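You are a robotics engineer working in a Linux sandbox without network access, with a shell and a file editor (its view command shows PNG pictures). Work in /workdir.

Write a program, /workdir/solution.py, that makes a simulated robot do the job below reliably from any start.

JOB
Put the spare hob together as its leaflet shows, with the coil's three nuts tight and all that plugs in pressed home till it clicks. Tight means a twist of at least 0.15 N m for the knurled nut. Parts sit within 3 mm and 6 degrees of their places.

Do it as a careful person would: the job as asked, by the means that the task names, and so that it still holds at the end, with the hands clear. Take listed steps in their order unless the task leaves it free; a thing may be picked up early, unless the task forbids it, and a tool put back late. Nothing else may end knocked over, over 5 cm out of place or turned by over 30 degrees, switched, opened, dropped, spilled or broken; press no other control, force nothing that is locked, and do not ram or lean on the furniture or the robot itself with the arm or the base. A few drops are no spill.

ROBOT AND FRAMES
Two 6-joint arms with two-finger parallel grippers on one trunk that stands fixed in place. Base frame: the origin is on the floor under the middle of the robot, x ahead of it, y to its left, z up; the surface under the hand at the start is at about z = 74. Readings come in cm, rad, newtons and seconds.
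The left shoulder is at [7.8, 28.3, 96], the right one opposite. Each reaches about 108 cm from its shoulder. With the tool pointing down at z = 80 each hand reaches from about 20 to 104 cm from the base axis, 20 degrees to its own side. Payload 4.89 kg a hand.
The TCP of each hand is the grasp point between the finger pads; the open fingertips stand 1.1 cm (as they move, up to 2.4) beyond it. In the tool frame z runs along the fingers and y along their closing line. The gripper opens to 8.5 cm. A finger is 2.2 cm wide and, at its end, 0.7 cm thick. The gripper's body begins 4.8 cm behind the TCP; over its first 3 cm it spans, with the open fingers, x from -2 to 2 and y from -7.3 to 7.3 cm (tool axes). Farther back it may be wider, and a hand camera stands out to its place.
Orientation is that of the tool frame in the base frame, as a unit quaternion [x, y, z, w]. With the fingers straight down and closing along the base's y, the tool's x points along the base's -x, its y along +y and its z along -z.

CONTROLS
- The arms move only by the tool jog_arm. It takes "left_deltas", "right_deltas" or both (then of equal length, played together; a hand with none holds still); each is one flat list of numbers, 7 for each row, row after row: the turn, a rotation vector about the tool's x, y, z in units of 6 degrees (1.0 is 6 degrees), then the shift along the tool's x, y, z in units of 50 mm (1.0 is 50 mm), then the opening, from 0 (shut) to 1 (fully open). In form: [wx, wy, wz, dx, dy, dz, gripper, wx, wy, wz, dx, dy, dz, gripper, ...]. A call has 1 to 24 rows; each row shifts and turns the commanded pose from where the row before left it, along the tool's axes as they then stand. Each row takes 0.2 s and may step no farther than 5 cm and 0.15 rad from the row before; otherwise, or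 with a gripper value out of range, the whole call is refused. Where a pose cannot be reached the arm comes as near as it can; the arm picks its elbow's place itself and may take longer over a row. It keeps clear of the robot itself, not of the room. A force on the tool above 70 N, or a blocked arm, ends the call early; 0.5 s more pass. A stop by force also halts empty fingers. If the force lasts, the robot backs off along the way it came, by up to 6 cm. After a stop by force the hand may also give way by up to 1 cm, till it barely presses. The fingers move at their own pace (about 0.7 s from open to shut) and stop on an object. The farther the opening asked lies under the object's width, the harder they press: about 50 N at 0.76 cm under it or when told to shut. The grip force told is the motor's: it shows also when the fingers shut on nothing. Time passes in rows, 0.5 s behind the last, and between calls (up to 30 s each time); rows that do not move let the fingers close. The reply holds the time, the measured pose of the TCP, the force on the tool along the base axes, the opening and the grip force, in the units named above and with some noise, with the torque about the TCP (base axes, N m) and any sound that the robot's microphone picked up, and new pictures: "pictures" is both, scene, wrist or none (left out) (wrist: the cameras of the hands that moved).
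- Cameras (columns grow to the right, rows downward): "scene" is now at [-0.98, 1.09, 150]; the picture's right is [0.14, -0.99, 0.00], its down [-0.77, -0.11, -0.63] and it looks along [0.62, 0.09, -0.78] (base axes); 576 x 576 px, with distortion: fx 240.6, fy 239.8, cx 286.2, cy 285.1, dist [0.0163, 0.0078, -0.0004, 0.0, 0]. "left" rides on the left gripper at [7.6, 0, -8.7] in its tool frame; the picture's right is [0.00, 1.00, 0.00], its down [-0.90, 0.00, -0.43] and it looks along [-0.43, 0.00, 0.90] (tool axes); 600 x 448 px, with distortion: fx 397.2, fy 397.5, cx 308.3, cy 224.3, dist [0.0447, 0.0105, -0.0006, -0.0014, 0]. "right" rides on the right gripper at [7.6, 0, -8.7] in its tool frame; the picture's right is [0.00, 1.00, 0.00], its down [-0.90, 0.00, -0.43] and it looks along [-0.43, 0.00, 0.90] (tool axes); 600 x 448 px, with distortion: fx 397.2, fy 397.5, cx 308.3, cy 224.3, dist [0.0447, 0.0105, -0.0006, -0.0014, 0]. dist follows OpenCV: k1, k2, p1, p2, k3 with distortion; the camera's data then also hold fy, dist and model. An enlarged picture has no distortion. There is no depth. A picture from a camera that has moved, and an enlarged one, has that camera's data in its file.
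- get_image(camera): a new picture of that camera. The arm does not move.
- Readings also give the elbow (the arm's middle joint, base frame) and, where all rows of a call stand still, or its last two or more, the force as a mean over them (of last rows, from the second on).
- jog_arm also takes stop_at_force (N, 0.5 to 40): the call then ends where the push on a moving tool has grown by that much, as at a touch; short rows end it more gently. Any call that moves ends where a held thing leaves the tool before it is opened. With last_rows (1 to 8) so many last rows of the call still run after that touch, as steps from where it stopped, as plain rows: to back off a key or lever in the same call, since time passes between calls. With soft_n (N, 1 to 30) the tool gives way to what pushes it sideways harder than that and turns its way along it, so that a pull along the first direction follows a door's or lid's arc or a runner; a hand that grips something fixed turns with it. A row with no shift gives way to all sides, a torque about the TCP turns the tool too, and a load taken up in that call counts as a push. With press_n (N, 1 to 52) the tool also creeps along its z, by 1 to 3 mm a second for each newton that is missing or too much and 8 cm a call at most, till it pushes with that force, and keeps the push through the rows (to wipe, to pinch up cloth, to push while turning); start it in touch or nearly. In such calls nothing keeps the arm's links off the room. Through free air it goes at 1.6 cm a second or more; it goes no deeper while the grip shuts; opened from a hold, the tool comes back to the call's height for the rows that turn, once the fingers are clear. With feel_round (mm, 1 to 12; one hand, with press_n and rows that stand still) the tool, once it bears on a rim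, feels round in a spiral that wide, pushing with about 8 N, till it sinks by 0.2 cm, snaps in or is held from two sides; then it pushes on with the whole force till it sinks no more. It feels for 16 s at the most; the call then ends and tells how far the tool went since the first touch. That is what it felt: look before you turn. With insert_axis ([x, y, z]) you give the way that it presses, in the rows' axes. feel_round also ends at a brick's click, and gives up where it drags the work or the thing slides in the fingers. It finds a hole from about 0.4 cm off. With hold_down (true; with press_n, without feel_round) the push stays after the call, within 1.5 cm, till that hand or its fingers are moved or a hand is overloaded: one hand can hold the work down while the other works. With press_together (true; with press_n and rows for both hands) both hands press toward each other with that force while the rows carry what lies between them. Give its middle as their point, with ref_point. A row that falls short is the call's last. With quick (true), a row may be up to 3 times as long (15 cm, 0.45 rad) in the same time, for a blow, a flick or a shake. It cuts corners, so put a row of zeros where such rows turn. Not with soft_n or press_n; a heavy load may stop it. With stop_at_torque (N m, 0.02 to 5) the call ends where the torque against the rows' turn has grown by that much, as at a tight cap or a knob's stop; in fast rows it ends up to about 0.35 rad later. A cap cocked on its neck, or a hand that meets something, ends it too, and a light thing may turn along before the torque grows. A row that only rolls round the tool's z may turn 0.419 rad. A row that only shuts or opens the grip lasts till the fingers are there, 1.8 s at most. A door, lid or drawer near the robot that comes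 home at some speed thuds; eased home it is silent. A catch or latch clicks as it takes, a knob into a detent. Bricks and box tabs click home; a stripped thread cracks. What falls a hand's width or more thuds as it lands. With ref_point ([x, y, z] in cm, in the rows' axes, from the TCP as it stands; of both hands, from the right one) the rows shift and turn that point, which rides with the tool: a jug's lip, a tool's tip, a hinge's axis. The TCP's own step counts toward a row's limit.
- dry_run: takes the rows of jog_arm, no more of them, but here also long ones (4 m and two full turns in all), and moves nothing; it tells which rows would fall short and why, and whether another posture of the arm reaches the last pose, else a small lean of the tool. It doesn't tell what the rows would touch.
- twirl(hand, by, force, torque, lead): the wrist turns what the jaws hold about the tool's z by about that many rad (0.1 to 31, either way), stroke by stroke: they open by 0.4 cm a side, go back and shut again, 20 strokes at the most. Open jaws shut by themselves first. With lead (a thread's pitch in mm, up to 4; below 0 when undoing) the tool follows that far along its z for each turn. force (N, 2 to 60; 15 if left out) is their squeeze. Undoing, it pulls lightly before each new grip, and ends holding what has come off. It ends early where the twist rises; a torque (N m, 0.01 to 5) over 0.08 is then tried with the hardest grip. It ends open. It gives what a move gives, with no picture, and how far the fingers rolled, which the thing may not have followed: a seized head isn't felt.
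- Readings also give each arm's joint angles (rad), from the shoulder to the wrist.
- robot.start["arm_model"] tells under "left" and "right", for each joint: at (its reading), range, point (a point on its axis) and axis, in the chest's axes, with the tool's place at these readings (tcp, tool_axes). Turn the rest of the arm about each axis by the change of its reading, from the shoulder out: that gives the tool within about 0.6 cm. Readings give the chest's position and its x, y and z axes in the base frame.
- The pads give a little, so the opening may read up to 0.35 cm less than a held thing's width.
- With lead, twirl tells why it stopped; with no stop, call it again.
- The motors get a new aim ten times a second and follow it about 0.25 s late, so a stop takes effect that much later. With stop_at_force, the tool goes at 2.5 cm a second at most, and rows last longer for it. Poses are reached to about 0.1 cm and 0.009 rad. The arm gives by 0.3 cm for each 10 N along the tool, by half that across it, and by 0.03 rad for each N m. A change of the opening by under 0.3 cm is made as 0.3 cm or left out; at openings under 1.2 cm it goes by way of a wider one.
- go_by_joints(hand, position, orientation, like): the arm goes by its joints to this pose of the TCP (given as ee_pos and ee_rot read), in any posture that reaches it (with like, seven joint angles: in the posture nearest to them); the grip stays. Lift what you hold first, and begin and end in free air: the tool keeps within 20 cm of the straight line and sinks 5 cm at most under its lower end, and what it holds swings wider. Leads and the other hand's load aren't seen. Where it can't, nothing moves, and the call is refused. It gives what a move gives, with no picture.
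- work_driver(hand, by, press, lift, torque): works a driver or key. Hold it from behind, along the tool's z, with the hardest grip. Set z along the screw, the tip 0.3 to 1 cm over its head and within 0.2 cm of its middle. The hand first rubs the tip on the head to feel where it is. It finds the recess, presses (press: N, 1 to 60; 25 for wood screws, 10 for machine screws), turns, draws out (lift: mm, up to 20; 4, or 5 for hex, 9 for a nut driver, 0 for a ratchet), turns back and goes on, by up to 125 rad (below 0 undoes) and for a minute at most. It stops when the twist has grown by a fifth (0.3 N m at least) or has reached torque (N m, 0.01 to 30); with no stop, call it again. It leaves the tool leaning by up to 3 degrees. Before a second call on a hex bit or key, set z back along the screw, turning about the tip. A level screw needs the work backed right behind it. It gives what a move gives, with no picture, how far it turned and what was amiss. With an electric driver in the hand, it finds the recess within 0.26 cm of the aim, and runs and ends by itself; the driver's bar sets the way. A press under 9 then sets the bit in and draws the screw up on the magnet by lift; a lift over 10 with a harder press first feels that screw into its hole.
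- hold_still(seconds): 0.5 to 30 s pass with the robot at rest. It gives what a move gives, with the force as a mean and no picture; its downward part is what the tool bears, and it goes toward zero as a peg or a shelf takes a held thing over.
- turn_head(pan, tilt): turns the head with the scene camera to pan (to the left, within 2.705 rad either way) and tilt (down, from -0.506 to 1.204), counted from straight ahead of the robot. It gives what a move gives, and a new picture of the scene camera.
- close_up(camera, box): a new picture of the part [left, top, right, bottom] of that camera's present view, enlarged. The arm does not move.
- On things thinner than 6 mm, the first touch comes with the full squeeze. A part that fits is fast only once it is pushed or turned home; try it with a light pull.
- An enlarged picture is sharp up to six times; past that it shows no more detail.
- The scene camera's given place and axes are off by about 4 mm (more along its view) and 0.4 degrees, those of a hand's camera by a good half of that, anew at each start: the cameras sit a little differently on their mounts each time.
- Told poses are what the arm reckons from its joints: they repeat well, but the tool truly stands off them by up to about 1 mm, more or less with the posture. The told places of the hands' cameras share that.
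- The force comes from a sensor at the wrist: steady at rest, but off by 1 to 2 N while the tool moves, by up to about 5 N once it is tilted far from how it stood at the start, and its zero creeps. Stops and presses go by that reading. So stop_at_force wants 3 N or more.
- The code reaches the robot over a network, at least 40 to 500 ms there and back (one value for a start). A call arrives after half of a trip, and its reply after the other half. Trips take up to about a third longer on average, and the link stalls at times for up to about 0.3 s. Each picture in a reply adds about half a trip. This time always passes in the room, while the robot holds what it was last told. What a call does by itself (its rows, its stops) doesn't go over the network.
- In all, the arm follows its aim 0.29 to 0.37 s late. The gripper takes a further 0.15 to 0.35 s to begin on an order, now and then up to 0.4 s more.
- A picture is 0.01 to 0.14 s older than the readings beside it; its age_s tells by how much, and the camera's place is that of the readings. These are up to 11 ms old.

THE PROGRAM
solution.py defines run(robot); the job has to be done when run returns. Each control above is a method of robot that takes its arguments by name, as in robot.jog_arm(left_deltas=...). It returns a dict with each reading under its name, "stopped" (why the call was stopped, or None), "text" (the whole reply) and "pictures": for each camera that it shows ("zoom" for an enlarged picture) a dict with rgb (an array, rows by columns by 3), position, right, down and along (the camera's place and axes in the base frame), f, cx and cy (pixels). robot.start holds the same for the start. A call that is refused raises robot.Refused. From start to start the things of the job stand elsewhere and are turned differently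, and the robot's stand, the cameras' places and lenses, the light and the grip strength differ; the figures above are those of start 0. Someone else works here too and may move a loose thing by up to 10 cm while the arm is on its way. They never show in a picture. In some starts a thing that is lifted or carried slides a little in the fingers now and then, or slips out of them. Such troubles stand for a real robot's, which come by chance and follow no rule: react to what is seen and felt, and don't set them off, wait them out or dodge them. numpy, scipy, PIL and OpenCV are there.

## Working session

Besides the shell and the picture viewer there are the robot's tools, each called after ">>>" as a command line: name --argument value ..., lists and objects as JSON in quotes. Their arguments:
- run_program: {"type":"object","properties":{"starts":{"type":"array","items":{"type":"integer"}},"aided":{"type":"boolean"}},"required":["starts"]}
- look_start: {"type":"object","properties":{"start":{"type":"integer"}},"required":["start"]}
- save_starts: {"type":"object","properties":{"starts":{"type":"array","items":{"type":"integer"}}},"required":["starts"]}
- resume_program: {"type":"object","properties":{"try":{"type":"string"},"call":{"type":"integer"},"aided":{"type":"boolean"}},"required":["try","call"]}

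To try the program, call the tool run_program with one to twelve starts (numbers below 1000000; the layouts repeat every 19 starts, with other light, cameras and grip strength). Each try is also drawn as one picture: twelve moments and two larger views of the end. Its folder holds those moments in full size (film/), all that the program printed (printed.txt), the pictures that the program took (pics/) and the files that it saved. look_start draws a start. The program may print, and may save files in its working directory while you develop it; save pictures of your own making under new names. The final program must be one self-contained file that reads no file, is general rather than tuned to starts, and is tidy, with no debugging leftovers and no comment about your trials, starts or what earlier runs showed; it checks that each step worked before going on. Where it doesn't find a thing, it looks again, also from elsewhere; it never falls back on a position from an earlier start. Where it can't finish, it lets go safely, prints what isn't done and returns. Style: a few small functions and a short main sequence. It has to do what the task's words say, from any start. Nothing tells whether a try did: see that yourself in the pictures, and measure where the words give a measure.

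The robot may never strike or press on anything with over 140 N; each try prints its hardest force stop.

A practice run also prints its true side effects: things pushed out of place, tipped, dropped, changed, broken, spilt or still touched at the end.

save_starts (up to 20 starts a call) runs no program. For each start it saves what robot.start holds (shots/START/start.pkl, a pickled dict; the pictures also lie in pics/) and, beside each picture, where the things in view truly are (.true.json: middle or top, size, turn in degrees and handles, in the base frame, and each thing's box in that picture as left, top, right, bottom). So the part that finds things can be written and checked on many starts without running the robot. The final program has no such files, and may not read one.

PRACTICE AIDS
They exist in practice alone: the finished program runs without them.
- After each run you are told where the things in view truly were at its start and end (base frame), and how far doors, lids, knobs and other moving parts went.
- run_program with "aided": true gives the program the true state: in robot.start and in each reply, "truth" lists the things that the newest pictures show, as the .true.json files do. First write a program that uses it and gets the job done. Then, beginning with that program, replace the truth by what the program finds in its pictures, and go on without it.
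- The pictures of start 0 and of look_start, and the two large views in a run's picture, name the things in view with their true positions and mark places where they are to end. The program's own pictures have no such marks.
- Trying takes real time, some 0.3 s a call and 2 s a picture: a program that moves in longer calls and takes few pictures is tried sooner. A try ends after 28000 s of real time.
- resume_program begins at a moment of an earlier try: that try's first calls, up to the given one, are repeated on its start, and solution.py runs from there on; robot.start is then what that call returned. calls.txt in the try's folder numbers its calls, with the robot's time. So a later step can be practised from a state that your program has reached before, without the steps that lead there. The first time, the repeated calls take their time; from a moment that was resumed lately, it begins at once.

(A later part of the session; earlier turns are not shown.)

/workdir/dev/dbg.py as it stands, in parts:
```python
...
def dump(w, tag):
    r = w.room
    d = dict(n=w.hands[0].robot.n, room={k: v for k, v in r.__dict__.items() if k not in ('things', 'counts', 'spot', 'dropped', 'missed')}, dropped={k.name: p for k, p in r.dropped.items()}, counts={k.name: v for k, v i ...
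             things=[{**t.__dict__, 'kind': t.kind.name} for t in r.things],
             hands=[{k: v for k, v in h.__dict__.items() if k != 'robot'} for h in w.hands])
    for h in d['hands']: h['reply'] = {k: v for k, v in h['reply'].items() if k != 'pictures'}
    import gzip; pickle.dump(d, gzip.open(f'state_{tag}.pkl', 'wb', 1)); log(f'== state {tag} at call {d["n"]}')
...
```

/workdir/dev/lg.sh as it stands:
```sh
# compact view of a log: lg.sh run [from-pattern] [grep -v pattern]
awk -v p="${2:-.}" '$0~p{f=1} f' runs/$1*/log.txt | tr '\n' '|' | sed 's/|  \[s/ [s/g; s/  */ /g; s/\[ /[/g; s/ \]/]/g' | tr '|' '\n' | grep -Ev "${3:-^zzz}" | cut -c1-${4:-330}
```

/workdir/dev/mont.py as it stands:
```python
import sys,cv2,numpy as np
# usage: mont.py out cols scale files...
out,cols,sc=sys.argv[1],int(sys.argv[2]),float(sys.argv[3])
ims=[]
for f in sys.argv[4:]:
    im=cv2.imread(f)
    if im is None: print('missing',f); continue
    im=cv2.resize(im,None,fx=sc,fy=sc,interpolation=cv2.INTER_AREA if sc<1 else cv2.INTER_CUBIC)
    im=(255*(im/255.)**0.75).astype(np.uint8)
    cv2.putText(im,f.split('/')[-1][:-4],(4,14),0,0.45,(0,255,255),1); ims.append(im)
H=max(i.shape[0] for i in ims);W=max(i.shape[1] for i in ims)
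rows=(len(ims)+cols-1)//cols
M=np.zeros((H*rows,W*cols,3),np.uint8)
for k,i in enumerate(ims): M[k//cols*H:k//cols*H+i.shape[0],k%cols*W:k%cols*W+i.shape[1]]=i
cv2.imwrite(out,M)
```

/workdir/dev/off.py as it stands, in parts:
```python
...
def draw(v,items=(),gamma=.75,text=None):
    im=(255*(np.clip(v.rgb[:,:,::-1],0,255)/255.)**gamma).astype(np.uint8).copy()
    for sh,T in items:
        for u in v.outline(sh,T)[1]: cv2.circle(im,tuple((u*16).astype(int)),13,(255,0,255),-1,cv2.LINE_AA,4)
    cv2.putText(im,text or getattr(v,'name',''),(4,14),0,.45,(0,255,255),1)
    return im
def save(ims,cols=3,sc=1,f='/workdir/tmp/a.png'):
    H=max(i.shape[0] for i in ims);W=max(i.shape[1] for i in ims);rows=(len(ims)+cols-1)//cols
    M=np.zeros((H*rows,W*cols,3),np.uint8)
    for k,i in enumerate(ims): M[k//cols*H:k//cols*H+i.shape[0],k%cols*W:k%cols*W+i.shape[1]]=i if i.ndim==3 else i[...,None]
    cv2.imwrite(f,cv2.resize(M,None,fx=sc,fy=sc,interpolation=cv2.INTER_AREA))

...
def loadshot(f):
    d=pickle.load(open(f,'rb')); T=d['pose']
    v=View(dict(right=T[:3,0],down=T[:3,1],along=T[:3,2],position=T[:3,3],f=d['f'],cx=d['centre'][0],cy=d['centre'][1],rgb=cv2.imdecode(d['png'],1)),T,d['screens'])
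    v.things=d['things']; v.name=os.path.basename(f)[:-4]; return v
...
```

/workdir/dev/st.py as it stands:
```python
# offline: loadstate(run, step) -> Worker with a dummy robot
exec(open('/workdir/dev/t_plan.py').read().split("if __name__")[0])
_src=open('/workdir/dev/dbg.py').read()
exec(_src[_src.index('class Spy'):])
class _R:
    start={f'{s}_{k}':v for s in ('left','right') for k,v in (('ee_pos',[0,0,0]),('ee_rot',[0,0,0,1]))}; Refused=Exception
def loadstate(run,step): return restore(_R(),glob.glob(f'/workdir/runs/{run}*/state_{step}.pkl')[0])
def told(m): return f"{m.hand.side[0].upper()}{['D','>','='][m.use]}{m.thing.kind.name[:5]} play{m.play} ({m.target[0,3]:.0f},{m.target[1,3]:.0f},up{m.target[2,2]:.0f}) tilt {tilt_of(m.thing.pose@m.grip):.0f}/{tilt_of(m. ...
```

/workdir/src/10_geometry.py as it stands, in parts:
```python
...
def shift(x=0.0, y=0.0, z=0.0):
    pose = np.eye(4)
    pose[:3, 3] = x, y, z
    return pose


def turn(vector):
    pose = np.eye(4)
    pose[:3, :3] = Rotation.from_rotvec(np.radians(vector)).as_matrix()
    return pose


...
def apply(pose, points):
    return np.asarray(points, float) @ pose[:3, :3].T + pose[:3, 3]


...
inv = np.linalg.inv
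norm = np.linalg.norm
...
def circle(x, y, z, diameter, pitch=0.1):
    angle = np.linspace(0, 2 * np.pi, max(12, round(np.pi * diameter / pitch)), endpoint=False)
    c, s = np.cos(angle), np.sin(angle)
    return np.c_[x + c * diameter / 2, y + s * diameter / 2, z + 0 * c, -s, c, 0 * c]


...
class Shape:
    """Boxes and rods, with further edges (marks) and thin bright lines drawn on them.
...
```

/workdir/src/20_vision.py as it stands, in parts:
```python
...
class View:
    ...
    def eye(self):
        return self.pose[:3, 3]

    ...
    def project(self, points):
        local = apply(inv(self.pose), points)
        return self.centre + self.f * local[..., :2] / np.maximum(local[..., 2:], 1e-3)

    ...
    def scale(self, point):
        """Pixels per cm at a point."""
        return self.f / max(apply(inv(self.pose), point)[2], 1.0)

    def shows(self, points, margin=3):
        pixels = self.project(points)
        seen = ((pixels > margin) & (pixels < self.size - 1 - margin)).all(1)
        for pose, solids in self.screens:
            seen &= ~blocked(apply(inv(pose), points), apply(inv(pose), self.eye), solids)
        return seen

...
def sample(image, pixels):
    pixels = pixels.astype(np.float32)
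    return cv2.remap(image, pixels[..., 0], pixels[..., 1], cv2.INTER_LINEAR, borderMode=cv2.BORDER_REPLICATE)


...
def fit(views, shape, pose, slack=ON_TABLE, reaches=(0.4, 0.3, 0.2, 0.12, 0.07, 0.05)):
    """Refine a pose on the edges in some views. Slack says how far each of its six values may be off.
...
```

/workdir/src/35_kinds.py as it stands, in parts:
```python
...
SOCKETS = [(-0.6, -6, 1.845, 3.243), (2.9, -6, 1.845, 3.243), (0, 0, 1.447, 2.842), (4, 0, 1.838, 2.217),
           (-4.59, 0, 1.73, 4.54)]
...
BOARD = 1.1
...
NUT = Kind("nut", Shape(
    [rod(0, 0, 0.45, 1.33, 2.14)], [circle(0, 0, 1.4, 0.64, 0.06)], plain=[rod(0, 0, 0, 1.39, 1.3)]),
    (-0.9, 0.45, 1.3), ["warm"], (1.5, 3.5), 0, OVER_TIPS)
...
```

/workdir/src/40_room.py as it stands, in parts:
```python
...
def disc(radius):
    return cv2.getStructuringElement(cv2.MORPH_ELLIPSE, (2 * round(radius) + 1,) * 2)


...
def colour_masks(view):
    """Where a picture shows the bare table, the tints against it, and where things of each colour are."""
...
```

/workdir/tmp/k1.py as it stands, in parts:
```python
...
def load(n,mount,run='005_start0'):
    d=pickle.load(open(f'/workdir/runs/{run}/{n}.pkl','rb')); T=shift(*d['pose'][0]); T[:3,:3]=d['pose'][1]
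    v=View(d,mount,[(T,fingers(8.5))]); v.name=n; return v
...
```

View /workdir/tmp/a.png

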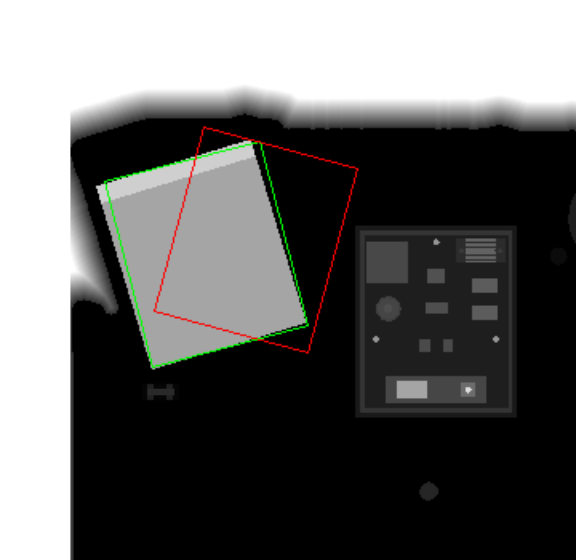

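```bash
cd /workdir; sed -n 430,456p runs/030_start47/log.txt | cut -c1-250; python3 dev/mont.py tmp/a.png 2 0.9 runs/030_start47/film/06_560s.png runs/030_start47/film/07_729s.png runs/030_start47/s055_sight.jpg $(ls runs/030_start47/s1*_sight.jpg | sed -n 2p)
```

```text
depth [-0.02 -0.03 -0.05] [0.01, 0.06, 0.02]
seated True -0.05
== state 17 at call 672
real 2840 cpu 115
MOVE left cover 0 0.60 [89.88 36.49 80.65] [84. 38.]
sight cover 0.39 [ 0.4  -0.74] 4.86
  [s104]
TROUBLE the cover is not where it was [98.23 27.51 87.55]
MOVE left cover 0 0.60 [92.29 35.46 80.65] [92. 42.]
sight cover 0.84 [-0.01 -0.04] 0.13
  [s105]
grip -0.03 2.21 2.23 48.20
   #687 jog_arm stopped in row 9 (left hand): the held thing left the tool; the commanded pose is now the measured one
TROUBLE something slipped out of the left hand [101.74  32.84  83.93]
MOVE left cover 0 0.60 [92.92 36.58 80.65] [92. 42.]
sight cover 0.87 [ 0.01 -0.08] 0.18
  [s106]
grip 0.05 2.15 2.23 42.70
   #700 jog_arm stopped in row 8 (left hand): the held thing left the tool; the commanded pose is now the measured one
TROUBLE something slipped out of the left hand [100.54  31.81  83.44]
MOVE left cover 0 0.60 [92.99 37.12 80.65] [92. 42.]
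sight cover 0.77 [-0.03 -0.05] 0.34
  [s107]
grip -0.01 2.11 2.13 53.50
MOVE left cover 2 0.60 [91.97 41.96 80.65] [79.72 13.25]
sight cover 0.89 [-0.12  0.  ] 0.63
  [s108]
```

View /workdir/tmp/a.png

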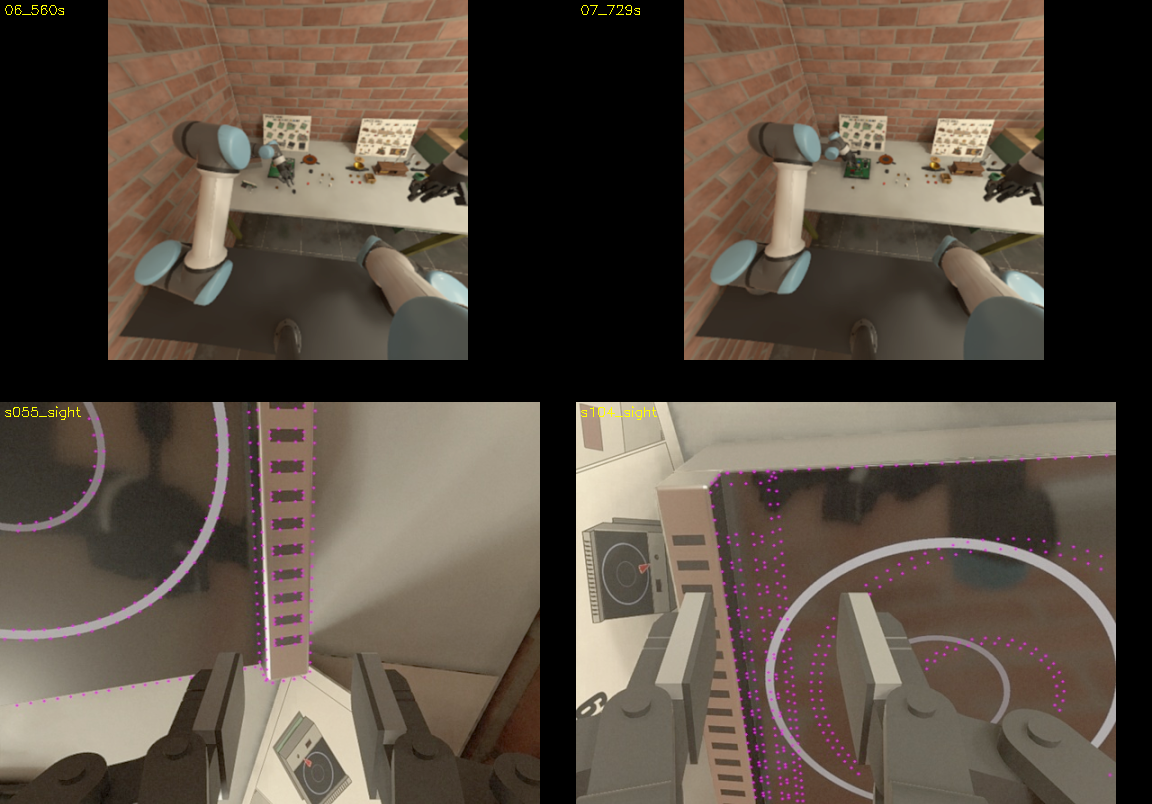

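```bash
cd /workdir; cat > tmp/n1.py <<'EOF'
exec(open('/workdir/dev/off.py').read())
out=[]
for f in sorted(glob.glob('/workdir/runs/0[23]*/s*_sight.pkl')):
    d=pickle.load(open(f,'rb'))
    if d['things'][0][0]=='nut':
        p=d['things'][0][1]
        out.append((f,p))
pickle.dump(out,open('/workdir/tmp/nuts.pkl','wb'))
print(len(out))
import collections
print(collections.Counter((round(p[2,2]),round(apply(p,NUT.shape.middle)[2])) for f,p in out))
for f,p in out:
    if '030_start48' in f or '030_start51' in f or p[2,2]<0: print(f[14:],apply(p,NUT.shape.middle).round(1),p[2,2].round(2))
EOF
python3 tmp/n1.py
```

```text
107
Counter({(1, 75): 93, (-1, 74): 9, (0, 75): 2, (1, 79): 1, (1, 80): 1, (0, 81): 1})
030_start46/s100_sight.pkl [76.8 12.  74.5] -1.0
030_start48/s092_sight.pkl [58.6  2.7 74.9] 1.0
030_start48/s096_sight.pkl [ 99.6 -18.6  74.9] 1.0
030_start48/s098_sight.pkl [51.2  9.1 74.9] 1.0
030_start48/s099_sight.pkl [43.5 14.1 74.9] 1.0
030_start48/s101_sight.pkl [56.6 13.5 74.5] -1.0
030_start48/s103_sight.pkl [56.1 13.6 74.9] 1.0
030_start48/s104_sight.pkl [56.1 13.5 74.9] 1.0
030_start48/s115_sight.pkl [56.2 13.6 74.5] -1.0
030_start48/s116_sight.pkl [56.  14.4 74.9] 1.0
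030_start48/s117_sight.pkl [56.  14.3 74.9] 1.0
030_start48/s118_sight.pkl [77.1 -9.8 74.9] 1.0
030_start48/s122_sight.pkl [56.  14.4 74.9] 1.0
030_start51/s087_sight.pkl [93.9 10.6 74.9] 1.0
030_start51/s089_sight.pkl [59.2 11.7 74.9] 1.0
030_start51/s090_sight.pkl [59.1 11.7 74.9] 1.0
030_start51/s091_sight.pkl [59.2 11.8 74.9] 1.0
030_start51/s152_sight.pkl [ 70.8 -18.4  74.9] 1.0
030_start51/s156_sight.pkl [68.1 -4.  74.9] 1.0
030_start51/s160_sight.pkl [ 70.9 -40.6  74.5] -1.0
030_start51/s162_sight.pkl [49.9  8.5 74.5] -1.0
030_start51/s164_sight.pkl [50.2  8.3 75.1] 0.0
030_start51/s166_sight.pkl [50.   8.1 74.9] 1.0
030_start51/s182_sight.pkl [50.4  8.4 74.5] -1.0
030_start51/s183_sight.pkl [50.   8.1 74.9] 1.0
030_start51/s199_sight.pkl [49.9  8.4 74.5] -1.0
030_start51/s230_sight.pkl [50.5  7.9 74.5] -1.0
030_start51/s231_sight.pkl [50.6  7.9 74.9] 1.0
030_start51/s256_sight.pkl [74.4 20.8 80.2] 0.52
030_start51/s263_sight.pkl [75.  18.8 81. ] 0.22
030_start51/s285_sight.pkl [50.8  8.3 74.5] -1.0
```

```bash
cd /workdir; cat > tmp/n2.py <<'EOF'
exec(open('/workdir/dev/off.py').read())
out=pickle.load(open('/workdir/tmp/nuts.pkl','rb'))
ims=[]
for f,p in out:
    v=loadshot(f); m=apply(p,NUT.shape.middle); c=v.project(m); k=v.scale(m)*1.7
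    M=np.array([[55/k,0,55-55/k*c[0]],[0,55/k,55-55/k*c[1]]])
    im=cv2.warpAffine((255*(v.rgb[:,:,::-1]/255)**.75).astype(np.uint8),M,(110,110),flags=cv2.INTER_AREA)
    cv2.putText(im,f'{len(ims)} {p[2,2]:.0f}',(2,10),0,.38,(0,255,255),1); ims.append(im)
save(ims,12)
EOF
python3 tmp/n2.py
```

```text
(no output)
```

View /workdir/tmp/a.png

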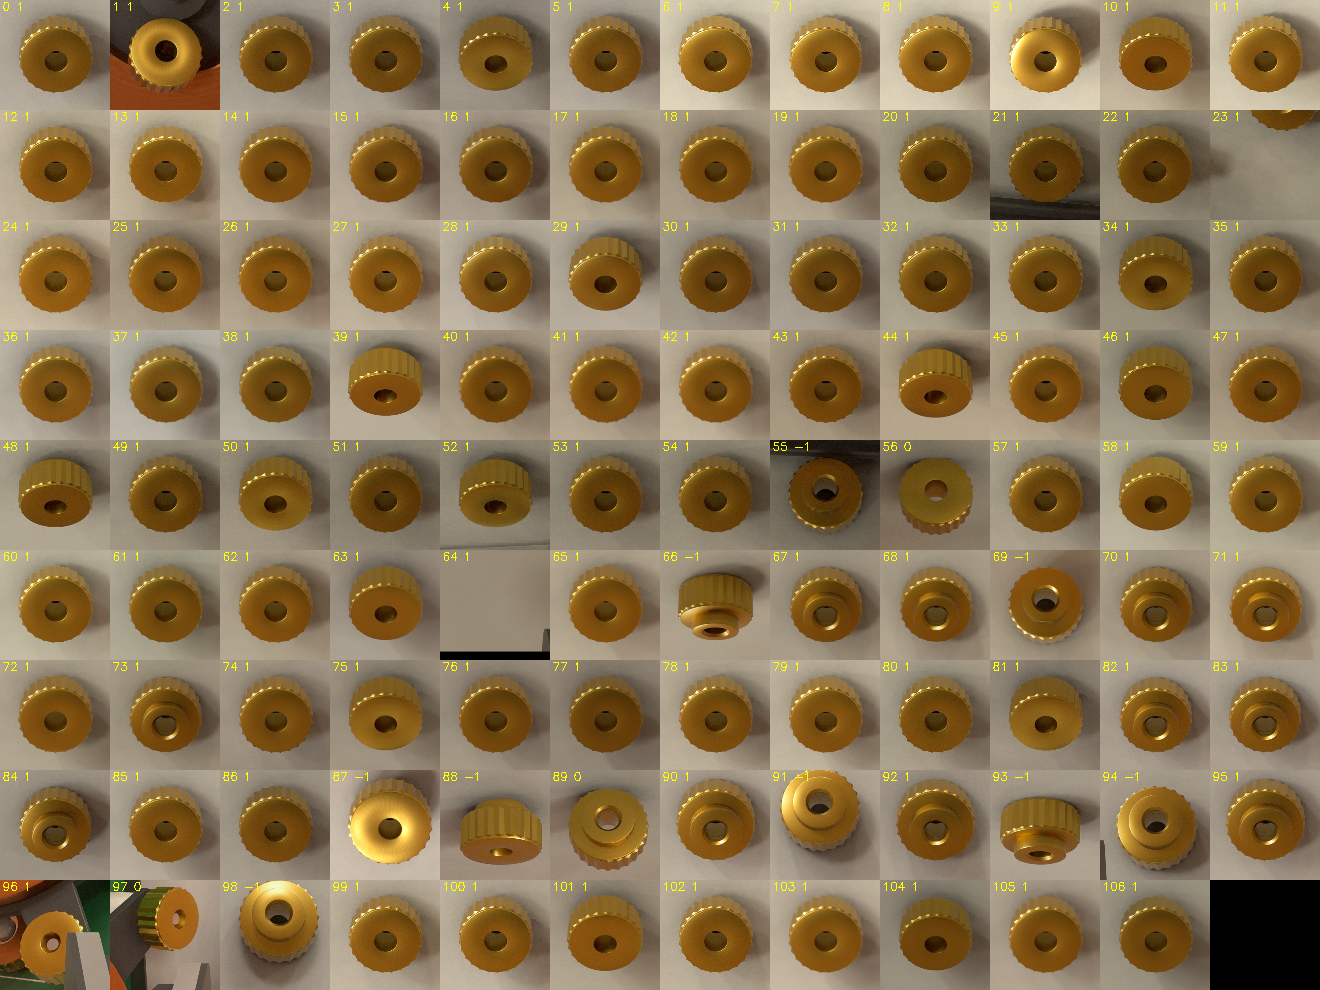

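```bash
cd /workdir; cat > tmp/n3.py <<'EOF'
exec(open('/workdir/dev/off.py').read())
out=pickle.load(open('/workdir/tmp/nuts.pkl','rb'))
coll={55,66,67,68,69,70,71,73,82,83,84,89,90,91,92,93,94,95,98}
res=[]
for i,(f,p) in enumerate(out):
    if i in(23,64): continue
    v=loadshot(f); eye=apply(inv(p),v.eye); end=1.33 if eye[2]>.7 else .45
    tones=v.tones(max(0.8,0.025*v.scale(p[:3,3]))).mean(2)
    ring=circle(0,0,0,2,0.1)[:,:3]
    pts=np.arange(0.5,0.93,0.06)[:,None,None]*ring+end*Z
    s=sample(tones,v.project(apply(p,pts)))
    d2=abs(np.diff(s,2,0)); d1=abs(np.diff(s,1,0))
    res.append((i,i in coll,d2.mean(),np.median(d2.max(0)),d1.mean(),np.median(d1.max(0)),eye[2]/norm(eye)))
R=np.array(res,float)
for k in range(2,6):
    a=R[R[:,1]==0]; b=R[R[:,1]==1]
    print(k,'smooth top',[(int(r[0]),round(r[k],3)) for r in a[np.argsort(-a[:,k])[:6]]],'med',np.median(a[:,k]).round(3),'\n   collar low',[(int(r[0]),round(r[k],3)) for r in b[np.argsort(b[:,k])[:6]]],np.median(b[:,k]).round(3))
EOF
python3 tmp/n3.py | sed 's/np.float64//g'
```

```text
2 smooth top [(96, (0.055)), (87, (0.048)), (97, (0.043)), (1, (0.042)), (88, (0.027)), (21, (0.019))] med 0.011 
   collar low [(93, (0.016)), (66, (0.034)), (69, (0.035)), (55, (0.04)), (92, (0.042)), (90, (0.045))] 0.058
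3 smooth top [(97, (0.096)), (1, (0.084)), (87, (0.053)), (96, (0.038)), (88, (0.037)), (21, (0.037))] med 0.023 
   collar low [(93, (0.036)), (69, (0.061)), (55, (0.063)), (66, (0.07)), (92, (0.079)), (90, (0.088))] 0.108
4 smooth top [(1, (0.08)), (87, (0.077)), (96, (0.052)), (97, (0.05)), (9, (0.049)), (88, (0.029))] med 0.017 
   collar low [(69, (0.029)), (92, (0.03)), (93, (0.031)), (55, (0.032)), (90, (0.033)), (95, (0.034))] 0.052
5 smooth top [(97, (0.163)), (1, (0.141)), (87, (0.104)), (9, (0.07)), (88, (0.047)), (54, (0.043))] med 0.031 
   collar low [(69, (0.054)), (93, (0.054)), (92, (0.056)), (55, (0.057)), (90, (0.077)), (68, (0.086))] 0.099
```

```bash
cd /workdir; cat > tmp/n4.py <<'EOF'
exec(open('/workdir/dev/off.py').read())
out=pickle.load(open('/workdir/tmp/nuts.pkl','rb'))
coll={55,66,67,68,69,70,71,73,82,83,84,89,90,91,92,93,94,95,98}
V={i:loadshot(f) for i,(f,p) in enumerate(out) if i not in (23,64)}
for dia in (1.25,1.35,1.45):
  COL=Shape(marks=[circle(0,0,0,dia,0.06)])
  res=[];ims=[]
  for i,v in V.items():
    p=out[i][1]; eye=apply(inv(p),v.eye)
    q=p@shift(z=1.78)@turn(X*180) if eye[2]>.7 else p
    q2,s=fit([v],COL,q,np.array([.05,.05,0,0,0,0]),(0.1,0.07,0.05))
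    res.append((i,i in coll,s))
    if i in coll or i in (1,87,9,97,96):
        m=apply(p,NUT.shape.middle); c=v.project(m); k=v.scale(m)*1.5
        M=np.array([[100/k,0,100-100/k*c[0]],[0,100/k,100-100/k*c[1]]])
        im=cv2.warpAffine(draw(v,[(COL,q2)]),M,(200,200)); cv2.putText(im,f'{i} {s:.2f}',(2,14),0,.5,(0,255,255),1); ims.append(im)
  R=np.array(res,float);k=2
  a=R[R[:,1]==0]; b=R[R[:,1]==1]
  print(dia,'smooth top',[(int(r[0]),round(r[k],2)) for r in a[np.argsort(-a[:,k])[:6]]],'med',np.median(a[:,k]).round(2),'\n   collar low',[(int(r[0]),round(r[k],2)) for r in b[np.argsort(b[:,k])[:8]]],np.median(b[:,k]).round(2))
  if dia==1.35: save(ims,6)
EOF
python3 tmp/n4.py | sed 's/np.float64//g'
```

```text
1.25 smooth top [(1, (0.77)), (96, (0.49)), (52, (0.49)), (87, (0.44)), (48, (0.4)), (50, (0.38))] med 0.18 
   collar low [(89, (0.14)), (90, (0.22)), (92, (0.23)), (95, (0.24)), (69, (0.36)), (91, (0.38)), (68, (0.39)), (98, (0.41))] 0.42
1.35 smooth top [(1, (0.79)), (96, (0.56)), (50, (0.48)), (81, (0.47)), (4, (0.47)), (101, (0.46))] med 0.18 
   collar low [(89, (0.18)), (92, (0.22)), (90, (0.23)), (95, (0.23)), (91, (0.36)), (98, (0.42)), (94, (0.53)), (68, (0.59))] 0.63
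1.45 smooth top [(1, (0.73)), (96, (0.52)), (50, (0.44)), (4, (0.42)), (101, (0.41)), (87, (0.41))] med 0.19 
   collar low [(89, (0.24)), (98, (0.4)), (90, (0.4)), (92, (0.41)), (95, (0.42)), (91, (0.51)), (70, (0.51)), (71, (0.52))] 0.54
```

View /workdir/tmp/a.png

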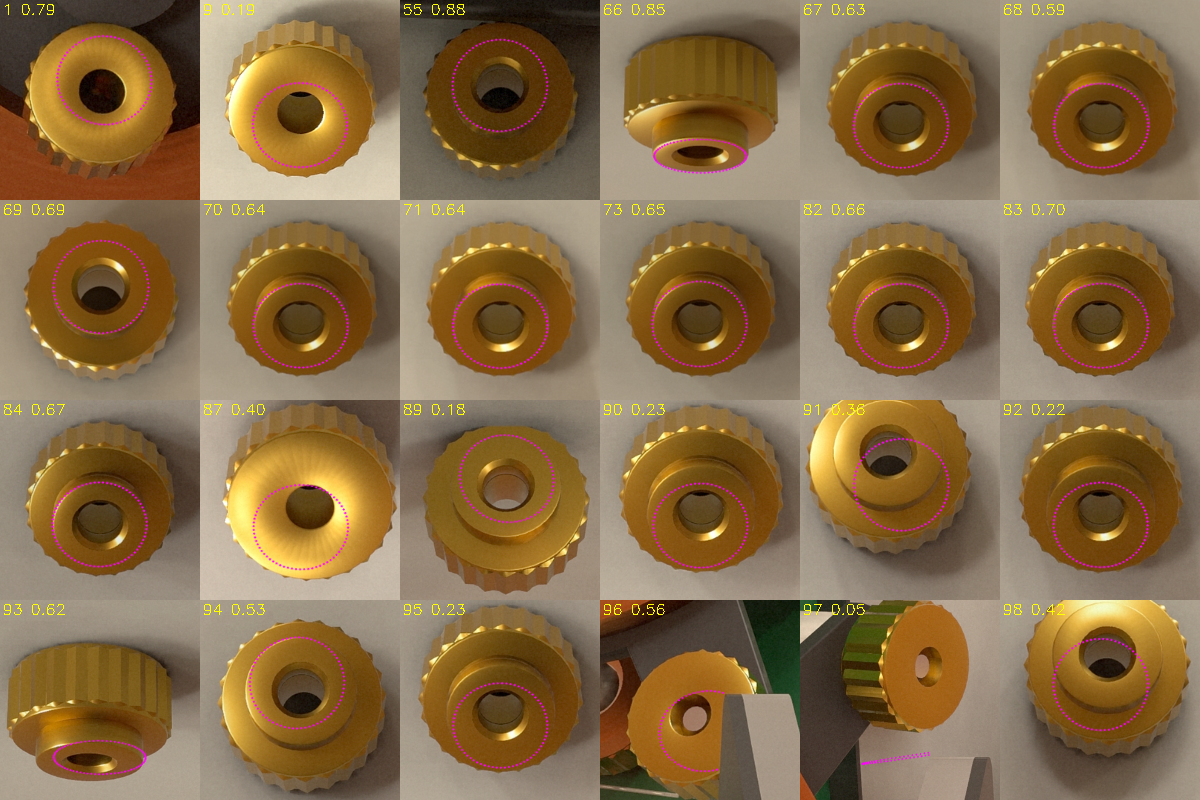

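```bash
cd /workdir; cat > tmp/n5.py <<'EOF'
exec(open('/workdir/dev/off.py').read())
out=pickle.load(open('/workdir/tmp/nuts.pkl','rb'))
coll={55,66,67,68,69,70,71,73,82,83,84}
skip={23,64,96,97,87,88,89,90,91,92,93,94,95,98}
V={i:loadshot(f) for i,(f,p) in enumerate(out) if i not in skip}
print('scale',np.median([v.scale(out[i][1][:3,3]) for i,v in V.items()]))
for blur,pitch,r0,r1 in ((.025,.06,.5,.93),(.015,.03,.5,.9),(.015,.04,.45,.9),(.02,.04,.5,.9),(.02,.04,.4,.9),(.015,.03,.4,.9),(.012,.02,.5,.9)):
  res=[]
  for i,v in V.items():
    p=out[i][1]; eye=apply(inv(p),v.eye); end=1.33 if eye[2]>.7 else .45
    tones=v.tones(max(0.8,blur*v.scale(p[:3,3]))).mean(2)
    pts=np.arange(r0,r1,pitch)[:,None,None]*circle(0,0,0,2,0.1)[:,:3]+end*Z
    s=sample(tones,v.project(apply(p,pts)))
    d2=abs(np.diff(s,2,0)); d3=abs(np.diff(s,3,0))
    res.append((i,i in coll,d2.mean(),np.percentile(d2.max(0),60),np.percentile(d2,90),d3.mean(),np.percentile(d3.max(0),75)))
  R=np.array(res,float); print(blur,pitch,r0,r1)
  for k in range(2,7):
    a=R[R[:,1]==0]; b=R[R[:,1]==1]
    print('   ',k,'smooth',[(int(r[0]),round(float(r[k]),3)) for r in a[np.argsort(-a[:,k])[:3]]],'collar',[(int(r[0]),round(float(r[k]),3)) for r in b[np.argsort(b[:,k])[:3]]],round(b[:,k].min()/a[:,k].max(),2))
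EOF
python3 tmp/n5.py
```

```text
scale 85.1750563845829
0.025 0.06 0.5 0.93
    2 smooth [(1, 0.042), (21, 0.019), (51, 0.019)] collar [(66, 0.034), (69, 0.035), (55, 0.04)] 0.81
    3 smooth [(1, 0.09), (54, 0.04), (51, 0.039)] collar [(66, 0.077), (55, 0.082), (69, 0.091)] 0.85
    4 smooth [(1, 0.083), (49, 0.039), (51, 0.039)] collar [(66, 0.074), (69, 0.086), (55, 0.097)] 0.9
    5 smooth [(1, 0.041), (21, 0.034), (51, 0.034)] collar [(66, 0.035), (69, 0.05), (55, 0.061)] 0.86
    6 smooth [(1, 0.088), (21, 0.076), (56, 0.072)] collar [(66, 0.121), (69, 0.174), (55, 0.184)] 1.37
0.015 0.03 0.5 0.9
    2 smooth [(21, 0.018), (13, 0.017), (49, 0.017)] collar [(66, 0.017), (69, 0.027), (68, 0.036)] 0.94
    3 smooth [(21, 0.046), (51, 0.043), (1, 0.043)] collar [(66, 0.06), (69, 0.099), (68, 0.104)] 1.3
    4 smooth [(21, 0.036), (56, 0.035), (51, 0.035)] collar [(66, 0.049), (69, 0.063), (55, 0.086)] 1.35
    5 smooth [(21, 0.03), (13, 0.029), (56, 0.028)] collar [(66, 0.02), (69, 0.045), (68, 0.047)] 0.68
    6 smooth [(21, 0.083), (51, 0.078), (56, 0.076)] collar [(66, 0.089), (68, 0.193), (55, 0.215)] 1.08
0.015 0.04 0.45 0.9
    2 smooth [(1, 0.025), (21, 0.024), (54, 0.022)] collar [(66, 0.025), (69, 0.047), (55, 0.063)] 0.99
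    3 smooth [(1, 0.06), (21, 0.059), (54, 0.054)] collar [(66, 0.086), (69, 0.125), (55, 0.147)] 1.42
    4 smooth [(1, 0.052), (21, 0.051), (51, 0.047)] collar [(66, 0.069), (69, 0.112), (55, 0.129)] 1.33
    5 smooth [(21, 0.043), (49, 0.039), (51, 0.038)] collar [(66, 0.033), (69, 0.079), (68, 0.093)] 0.77
    6 smooth [(21, 0.112), (54, 0.108), (49, 0.102)] collar [(66, 0.138), (69, 0.303), (71, 0.326)] 1.23
0.02 0.04 0.5 0.9
    2 smooth [(1, 0.026), (3, 0.018), (12, 0.015)] collar [(66, 0.022), (69, 0.028), (55, 0.039)] 0.83
    3 smooth [(1, 0.057), (3, 0.042), (26, 0.034)] collar [(66, 0.061), (69, 0.084), (55, 0.085)] 1.07
    4 smooth [(1, 0.052), (3, 0.038), (10, 0.031)] collar [(66, 0.056), (69, 0.067), (55, 0.081)] 1.08
    5 smooth [(3, 0.031), (1, 0.031), (12, 0.027)] collar [(66, 0.024), (69, 0.041), (55, 0.06)] 0.77
    6 smooth [(1, 0.075), (3, 0.071), (25, 0.066)] collar [(66, 0.077), (69, 0.16), (82, 0.188)] 1.03
0.02 0.04 0.4 0.9
    2 smooth [(1, 0.026), (3, 0.018), (25, 0.016)] collar [(66, 0.019), (69, 0.041), (55, 0.047)] 0.72
    3 smooth [(1, 0.063), (3, 0.041), (10, 0.038)] collar [(66, 0.057), (69, 0.121), (55, 0.141)] 0.91
    4 smooth [(1, 0.052), (3, 0.036), (26, 0.032)] collar [(66, 0.048), (69, 0.093), (55, 0.102)] 0.93
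    5 smooth [(1, 0.033), (3, 0.03), (25, 0.027)] collar [(66, 0.02), (69, 0.056), (55, 0.068)] 0.59
    6 smooth [(1, 0.089), (3, 0.079), (25, 0.074)] collar [(66, 0.084), (69, 0.227), (70, 0.245)] 0.94
0.015 0.03 0.4 0.9
    2 smooth [(21, 0.018), (1, 0.017), (13, 0.017)] collar [(66, 0.015), (69, 0.037), (68, 0.042)] 0.85
    3 smooth [(21, 0.048), (51, 0.048), (52, 0.046)] collar [(66, 0.059), (69, 0.132), (68, 0.141)] 1.23
    4 smooth [(21, 0.036), (49, 0.035), (51, 0.035)] collar [(66, 0.041), (69, 0.094), (55, 0.103)] 1.13
    5 smooth [(21, 0.029), (49, 0.029), (13, 0.028)] collar [(66, 0.018), (69, 0.054), (68, 0.061)] 0.61
    6 smooth [(21, 0.083), (56, 0.081), (51, 0.08)] collar [(66, 0.085), (71, 0.261), (69, 0.27)] 1.03
0.012 0.02 0.5 0.9
    2 smooth [(51, 0.018), (21, 0.018), (49, 0.018)] collar [(66, 0.013), (69, 0.024), (68, 0.026)] 0.69
    3 smooth [(51, 0.05), (49, 0.049), (53, 0.048)] collar [(66, 0.05), (69, 0.102), (68, 0.108)] 1.0
    4 smooth [(51, 0.038), (49, 0.038), (53, 0.037)] collar [(66, 0.034), (69, 0.052), (71, 0.068)] 0.88
    5 smooth [(53, 0.028), (49, 0.028), (51, 0.028)] collar [(66, 0.016), (68, 0.036), (69, 0.037)] 0.57
    6 smooth [(51, 0.086), (54, 0.083), (53, 0.083)] collar [(66, 0.087), (71, 0.186), (68, 0.194)] 1.01
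```

```bash
cd /workdir; cat > tmp/n6.py <<'EOF'
exec(open('/workdir/dev/off.py').read())
out=pickle.load(open('/workdir/tmp/nuts.pkl','rb'))
coll={55,66,67,68,69,70,71,73,82,83,84}
skip={23,64,96,97,87,88,89,90,91,92,93,94,95,98}
V={i:loadshot(f) for i,(f,p) in enumerate(out) if i not in skip}
for blur,pitch,n,avg in ((.015,.04,60,1),(.015,.04,240,4),(.015,.04,240,6),(.015,.04,240,10),(.015,.05,240,6),(.02,.05,240,6)):
  res=[]
  for i,v in V.items():
    p=out[i][1]; eye=apply(inv(p),v.eye); end=1.33 if eye[2]>.7 else .45
    tones=v.tones(max(0.8,blur*v.scale(p[:3,3]))).mean(2)
    pts=np.arange(.45,.9,pitch)[:,None,None]*circle(0,0,0,2,2*np.pi/n)[:,:3]+end*Z
    s=sample(tones,v.project(apply(p,pts))); s=s.reshape(len(s),-1,avg).mean(2)
    d2=abs(np.diff(s,2,0))
    res.append((i,i in coll,np.median(d2.max(0)),np.percentile(d2.max(0),60),np.percentile(d2.max(0),75),d2.max(0).mean()))
  R=np.array(res,float); print(blur,pitch,n,avg)
  for k in range(2,6):
    a=R[R[:,1]==0]; b=R[R[:,1]==1]
    print('   ',k,'smooth',[(int(r[0]),round(float(r[k]),3)) for r in a[np.argsort(-a[:,k])[:3]]],'collar',[(int(r[0]),round(float(r[k]),3)) for r in b[np.argsort(b[:,k])[:3]]],round(b[:,k].min()/a[:,k].max(),2))
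EOF
python3 tmp/n6.py
```

```text
0.015 0.04 60 1
    2 smooth [(1, 0.059), (21, 0.053), (54, 0.05)] collar [(66, 0.072), (69, 0.109), (55, 0.126)] 1.22
    3 smooth [(1, 0.061), (21, 0.056), (54, 0.053)] collar [(66, 0.088), (69, 0.13), (55, 0.164)] 1.44
    4 smooth [(1, 0.065), (21, 0.062), (13, 0.061)] collar [(66, 0.112), (69, 0.172), (55, 0.211)] 1.74
    5 smooth [(1, 0.058), (21, 0.053), (49, 0.05)] collar [(66, 0.077), (55, 0.176), (69, 0.183)] 1.32
0.015 0.04 240 4
    2 smooth [(1, 0.052), (21, 0.045), (54, 0.042)] collar [(66, 0.076), (55, 0.108), (69, 0.109)] 1.45
    3 smooth [(1, 0.056), (21, 0.047), (54, 0.044)] collar [(66, 0.082), (69, 0.131), (55, 0.142)] 1.47
    4 smooth [(1, 0.06), (54, 0.052), (21, 0.05)] collar [(66, 0.104), (69, 0.174), (55, 0.226)] 1.72
    5 smooth [(1, 0.054), (21, 0.044), (54, 0.042)] collar [(66, 0.074), (55, 0.165), (69, 0.179)] 1.36
0.015 0.04 240 6
    2 smooth [(1, 0.049), (54, 0.039), (21, 0.037)] collar [(66, 0.067), (55, 0.104), (69, 0.107)] 1.36
    3 smooth [(1, 0.052), (54, 0.042), (21, 0.04)] collar [(66, 0.082), (69, 0.125), (55, 0.133)] 1.56
    4 smooth [(1, 0.057), (54, 0.045), (49, 0.044)] collar [(66, 0.103), (69, 0.174), (55, 0.208)] 1.82
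    5 smooth [(1, 0.051), (54, 0.038), (21, 0.037)] collar [(66, 0.071), (55, 0.159), (69, 0.177)] 1.38
0.015 0.04 240 10
    2 smooth [(1, 0.047), (54, 0.032), (21, 0.031)] collar [(66, 0.064), (55, 0.098), (69, 0.107)] 1.34
    3 smooth [(1, 0.05), (54, 0.035), (21, 0.032)] collar [(66, 0.069), (69, 0.123), (55, 0.138)] 1.38
    4 smooth [(1, 0.051), (51, 0.038), (54, 0.037)] collar [(66, 0.1), (55, 0.196), (82, 0.204)] 1.94
    5 smooth [(1, 0.048), (21, 0.032), (54, 0.032)] collar [(66, 0.067), (55, 0.151), (69, 0.171)] 1.4
0.015 0.05 240 6
    2 smooth [(1, 0.07), (54, 0.041), (21, 0.04)] collar [(66, 0.081), (69, 0.097), (55, 0.104)] 1.16
    3 smooth [(1, 0.072), (54, 0.043), (21, 0.042)] collar [(66, 0.09), (69, 0.135), (55, 0.154)] 1.26
    4 smooth [(1, 0.077), (21, 0.051), (54, 0.048)] collar [(66, 0.121), (69, 0.181), (55, 0.196)] 1.56
    5 smooth [(1, 0.068), (54, 0.042), (21, 0.041)] collar [(66, 0.092), (55, 0.194), (69, 0.199)] 1.35
0.02 0.05 240 6
    2 smooth [(1, 0.07), (3, 0.033), (54, 0.029)] collar [(66, 0.067), (55, 0.085), (69, 0.091)] 0.96
    3 smooth [(1, 0.072), (3, 0.034), (26, 0.031)] collar [(66, 0.073), (69, 0.103), (55, 0.119)] 1.02
    4 smooth [(1, 0.077), (3, 0.041), (26, 0.038)] collar [(66, 0.087), (69, 0.145), (55, 0.173)] 1.13
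    5 smooth [(1, 0.068), (3, 0.033), (13, 0.03)] collar [(66, 0.068), (55, 0.16), (69, 0.165)] 1.0
```

```bash
cd /workdir; bash dev/lg.sh 030_start48 "s096" "^(base|held|gripped|aim|real|==)" 200 | head -75; bash dev/lg.sh 030_start46 "s099" "^(base|held|gripped|aim|real|==)" 200 | head -30
```

```text
 [s096]
grip 0.01 2.12 2.14 58.20
put 0.38 [0.1, 1.0, 1.8]
MOVE left nut 2 0.60 [50. 8. 74.92] [74.86 20.74]
sight nut 0.00 [1.22 1.07] 8.00 [s098]
TROUBLE the nut is not where it was [49.85 8.04 82.15]
MOVE left nut 2 0.60 [43.45 14.18 74.92] [74.86 20.74]
sight nut 0.84 [0.07 -0.04] -3.96 [s099]
grip 0.01 2.12 2.14 58.90
 #670 jog_arm stopped in row 9 (left hand): the held thing left the tool; the commanded pose is now the measured one
TROUBLE something slipped out of the left hand [62.63 18.14 83.04]
HUNTED 2 [(77.0, -9.8, 74.9, [0.0, 0.0, 1.0], 0.79), (56.6, 13.6, 74.5, [0.0, 0.0, -1.0], 0.86)]
MOVE left nut 1 0.35 [56.55 13.64 74.47] [50. 7.08]
sight nut 0.70 [0.07 -0.14] -10.64 [s101]
rival 0.71 -1.00 -1.00
grip 0.05 2.12 2.14 58.60
 #683 jog_arm stopped in row 4 (left hand): the held thing left the tool; the commanded pose is now the measured one
TROUBLE something slipped out of the left hand [56.39 15.05 78.19]
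HUNTED 2 [(77.0, -9.8, 74.9, [0.0, 0.0, 1.0], 0.79), (56.1, 13.7, 74.9, [0.0, 0.0, 1.0], 0.85)]
MOVE left nut 2 0.60 [56.14 13.68 74.92] [74.86 20.74]
sight nut 0.85 [-0.08 -0.07] -0.18 [s103]
rival 0.85 1.00 1.00
grip -0.01 1.40 2.14 1.40
TROUBLE the hand does not hold the nut [56.01 13.59 77.44]
MOVE left nut 2 0.60 [56.03 13.6 74.92] [74.86 20.74]
sight nut 0.83 [0.02 -0.1] -1.92 [s104]
rival 0.83 1.00 1.00
 #709 jog_arm stopped in row 1 (left hand): the force on the tool passed its limit at 70 N (the readings are from after the stop); the commanded pose is now the measured one
grip -0.04 1.84 2.14 0.40
TROUBLE the hand does not hold the nut [74.92 20.64 84.23] [s106] [s107] [s108]
novel [(76.3, 19.3, 1.11)]
HUNT nut [76.26 19.34 75.15] 1.59
spotted [(0.58, 77.6, 20.4, 76.2, 0.0), (0.58, 77.6, 20.4, 76.2, 0.0), (0.56, 77.8, 20.2, 77.9, -0.3), (0.55, 77.7, 20.4, 78.4, -0.1)]
best 0.00 [75.78 18.82 79.46] 0.31 [s109] [s110] [s111] [s112] [s113] [s114]
HUNTED 29 [(77.0, -9.8, 74.9, [0.0, 0.0, 1.0], 0.79), (70.9, -45.9, 74.5, [0.0, 0.0, -1.0], 0.63), (56.2, 13.6, 74.5, [0.0, 0.0, -1.0], 0.83)]
MOVE left nut 1 0.35 [56.24 13.62 74.47] [50. 8.93]
sight nut 0.88 [-0.03 -0.04] -0.97 [s115]
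rival 0.87 -1.00 -1.00
grip 0.10 1.36 2.14 0.00
TROUBLE the hand does not hold the nut [56.2 12. 76.75]
MOVE left nut 2 0.60 [56.05 14.43 74.92] [74.86 20.74]
sight nut 0.85 [-0.01 -0.02] -1.46 [s116]
rival 0.84 1.00 1.00
 #772 jog_arm stopped in row 2 (left hand): the held thing left the tool; the commanded pose is now the measured one
TROUBLE something slipped out of the left hand [56.01 14.41 77.42]
MOVE left nut 2 0.60 [55.99 14.44 74.92] [74.86 20.74]
sight nut 0.84 [-0. -0.1] -3.64 [s117]
rival 0.84 1.00 1.00
grip -0.02 1.40 2.14 1.20
TROUBLE the hand does not hold the nut [55.99 14.33 77.44]
HUNTED 5 [(77.0, -9.8, 74.9, [0.0, 0.0, 1.0], 0.79), (70.9, -45.9, 74.5, [0.0, 0.0, -1.0], 0.63), (56.4, 14.7, 74.9, [0.0, 0.0, 1.0], 0.76)]
MOVE left nut 2 0.60 [76.97 -9.81 74.92] [74.86 20.74]
sight nut 0.82 [0.14 -0.01] -11.36 [s118]
rival 0.82 1.00 1.00
grip -0.03 2.12 2.14 58.90
lowered 0.00 [0.1, 2.0, -1.7] True
depth [-0.01 -0. 0.] [-0.18, 0.11, 0.02]
 #822 twirl fingers rolled: 16.005 / strokes: 7
twirl 0.39 [1.0, 2.2, 1.3] 3.16
 #824 twirl fingers rolled: 16.005 / strokes: 7
twirl 0.07 [0.7, 1.8, -0.4] 3.16
 #826 twirl fingers rolled: 5.568 / strokes: 5 / stopped: the twist at the wrist rose to the torque asked for
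twirl -0.01 [1.1, 2.1, -0.4] 3.16
seated True -0.01
MOVE left nut 2 0.60 [56.44 14.69 74.92] [74.87 5.77]
sight nut 0.85 [-0.47 -0.24] 10.82 [s122]
rival 0.86 1.00 1.00
grip 0.03 1.36 2.14 0.10
TROUBLE the hand does not hold the nut [55.97 14.48 77.44] [s123] [s124] [s125]
novel [(76.3, 19.4, 1.09), (80.9, 21.1, 1.27)]
HUNT nut [80.89 21.1 75.15] 1.59
spotted [(0.56, 82.2, 21.6, 76.0, 1.0), (0.62, 81.4, 19.8, 78.3, -0.3), (0.61, 79.4, 20.2, 78.5, -0.3), (0.59, 80.8, 20.2, 79.1, -0.5)]
best 0.00 [81.38 20.6 77.97] -0.07 [s126] [s127] [s128] [s129] [s130] [s131]
HUNT nut [76.3 19.37 75.15] 1.59
spotted [(0.51, 75.5, 18.3, 76.2, 0.0), (0.61, 78.0, 20.2, 77.3, 0.1), (0.6, 75.8, 19.1, 78.4, -0.4), (0.59, 75.8, 19.2, 78.5, 0.3)]
 [s099]
 #672 jog_arm stopped in row 7 (left hand): the held thing left the tool; the commanded pose is now the measured one
TROUBLE something slipped out of the left hand [79.75 15.76 83.87]
HUNTED 2 [(75.9, -35.7, 74.9, [0.0, 0.0, 1.0], 0.61), (76.8, 12.1, 74.5, [0.0, 0.0, -1.0], 0.88)]
MOVE left nut 1 0.35 [76.81 12.06 74.47] [62. 0.92]
sight nut 0.89 [0.03 -0.03] -11.79 [s100]
rival 0.89 -1.00 -1.00
grip 0.03 2.08 2.14 47.60
put 0.39 [-5.0, -0.1, 1.5]
MOVE left nut 1 0.35 [62. 0. 75.07] [62. 0.]
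sight nut 0.86 [-0.2 0.15] -2.81 [s102]
rival 0.86 0.00 0.00
grip -0.00 2.13 2.14 48.40
put 0.37 [-4.6, -0.1, 1.3]
MOVE left nut 2 0.60 [62. 0. 74.92] [79.74 15.74]
sight nut 0.85 [-0.05 -0.03] -1.60 [s104]
rival 0.84 1.00 1.00
grip -0.03 2.13 2.14 48.70
lowered -0.05 [-1.0, 0.9, 0.8] False
depth [0.01 0.01 -0.05] [0.03, -0.05, -0.01]
 #723 twirl fingers rolled: 16.005 / strokes: 7
twirl 0.41 [-0.7, 0.7, 0.5] 3.16
 #725 twirl fingers rolled: 16.005 / strokes: 7
twirl 0.04 [-0.6, 0.7, 0.6] 3.16
 #727 twirl fingers rolled: 5.794 / strokes: 5 / stopped: the twist at the wrist rose to the torque asked for
twirl 0.01 [-0.2, 0.6, 0.5] 3.16
seated True 0.01
MOVE left red cap 2 0.60 [57.06 11.25 74.56] [84.28 23.27]
sight red cap 0.97 [0.01 -0.02] -1.41 [s108]
holes red cap 1.12 -0.01 [-7.27 -0.07 16.03]
```

```bash
cd /workdir; cat > tmp/n7.py <<'EOF'
exec(open('/workdir/dev/st.py').read())
w=loadstate('030_start48',13); r=w.room; base=w.base
ims=[]
for k in (106,107,108):
    view=loadshot(f'/workdir/runs/030_start48/s{k}_novel.pkl')
    x, y = np.mgrid[-12.4:9.3:0.1, -8.9:9:0.1]
    points= apply(base.pose, np.dstack([x, y, 0 * x + BOARD + 0.05]))
    sockets = np.any([(abs(x - u) < length / 2) & (abs(y - v) < width / 2) for u, v, length, width in SOCKETS], 0)
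    tints = sample(np.float32(colour_masks(view)[1]), view.project(points))
    shown = cv2.erode(np.uint8(view.shows(points.reshape(-1, 3)).reshape(x.shape) & ~sockets), disc(2))
    odd=cv2.morphologyEx(shown & (tints[..., 1] > -0.25), cv2.MORPH_OPEN, disc(2))
    im=(255*(sample(view.rgb,view.project(points))[...,::-1]/255)**.7).astype(np.uint8)
    a=im.copy(); a[shown==0]//=3; a[odd>0]=(255,0,255)
    ims+=[im,a]
save(ims[::2]+ims[1::2],3,2)
EOF
python3 tmp/n7.py; grep -h "^novel" runs/0[23]*/log.txt | cut -c1-120 | tail -40
```

```text
novel [(57.0, 13.3, 1.35), (66.6, 19.4, 1.12), (71.1, 11.6, 2.22), (74.0, 7.9, 1.13)]
novel [(57.0, 13.4, 1.35), (66.6, 19.3, 1.13), (71.1, 11.6, 2.17), (74.0, 7.9, 1.05)]
novel [(62.0, 28.4, 1.29), (71.7, 34.4, 1.16), (73.4, 19.9, 1.38), (79.0, 22.9, 1.15)]
novel []
novel [(57.0, 13.4, 1.07)]
novel [(66.9, 13.4, 1.31), (76.6, 19.3, 1.16)]
novel [(67.1, 13.4, 1.31), (76.8, 19.3, 1.16), (84.1, 7.8, 1.09)]
novel [(67.1, 13.4, 1.3), (76.7, 19.3, 1.12), (84.1, 7.8, 1.08)]
novel [(67.0, 14.0, 1.3), (76.8, 19.8, 1.15), (83.9, 8.0, 1.05)]
novel [(67.0, 14.0, 1.31), (76.8, 19.9, 1.13)]
novel [(67.0, 14.2, 1.29), (76.7, 19.8, 1.12), (83.9, 8.3, 1.07)]
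novel [(76.3, 19.3, 1.11)]
novel [(76.3, 19.4, 1.09), (80.9, 21.1, 1.27)]
novel [(76.3, 19.4, 1.09)]
novel [(76.3, 19.4, 1.09)]
novel [(76.3, 19.4, 1.09), (80.9, 20.8, 1.11)]
novel [(76.1, 19.3, 1.14), (86.8, 15.6, 1.07)]
novel [(76.1, 19.3, 1.13), (86.8, 15.6, 1.07)]
novel [(76.2, 19.3, 1.1)]
novel [(76.2, 19.3, 1.1)]
novel [(76.2, 19.3, 1.1)]
novel [(76.2, 19.4, 1.1)]
novel [(76.2, 19.3, 1.1)]
novel [(76.2, 19.3, 1.1)]
novel [(76.2, 19.3, 1.1)]
novel [(76.2, 19.4, 1.1)]
novel [(76.2, 19.3, 1.12)]
```

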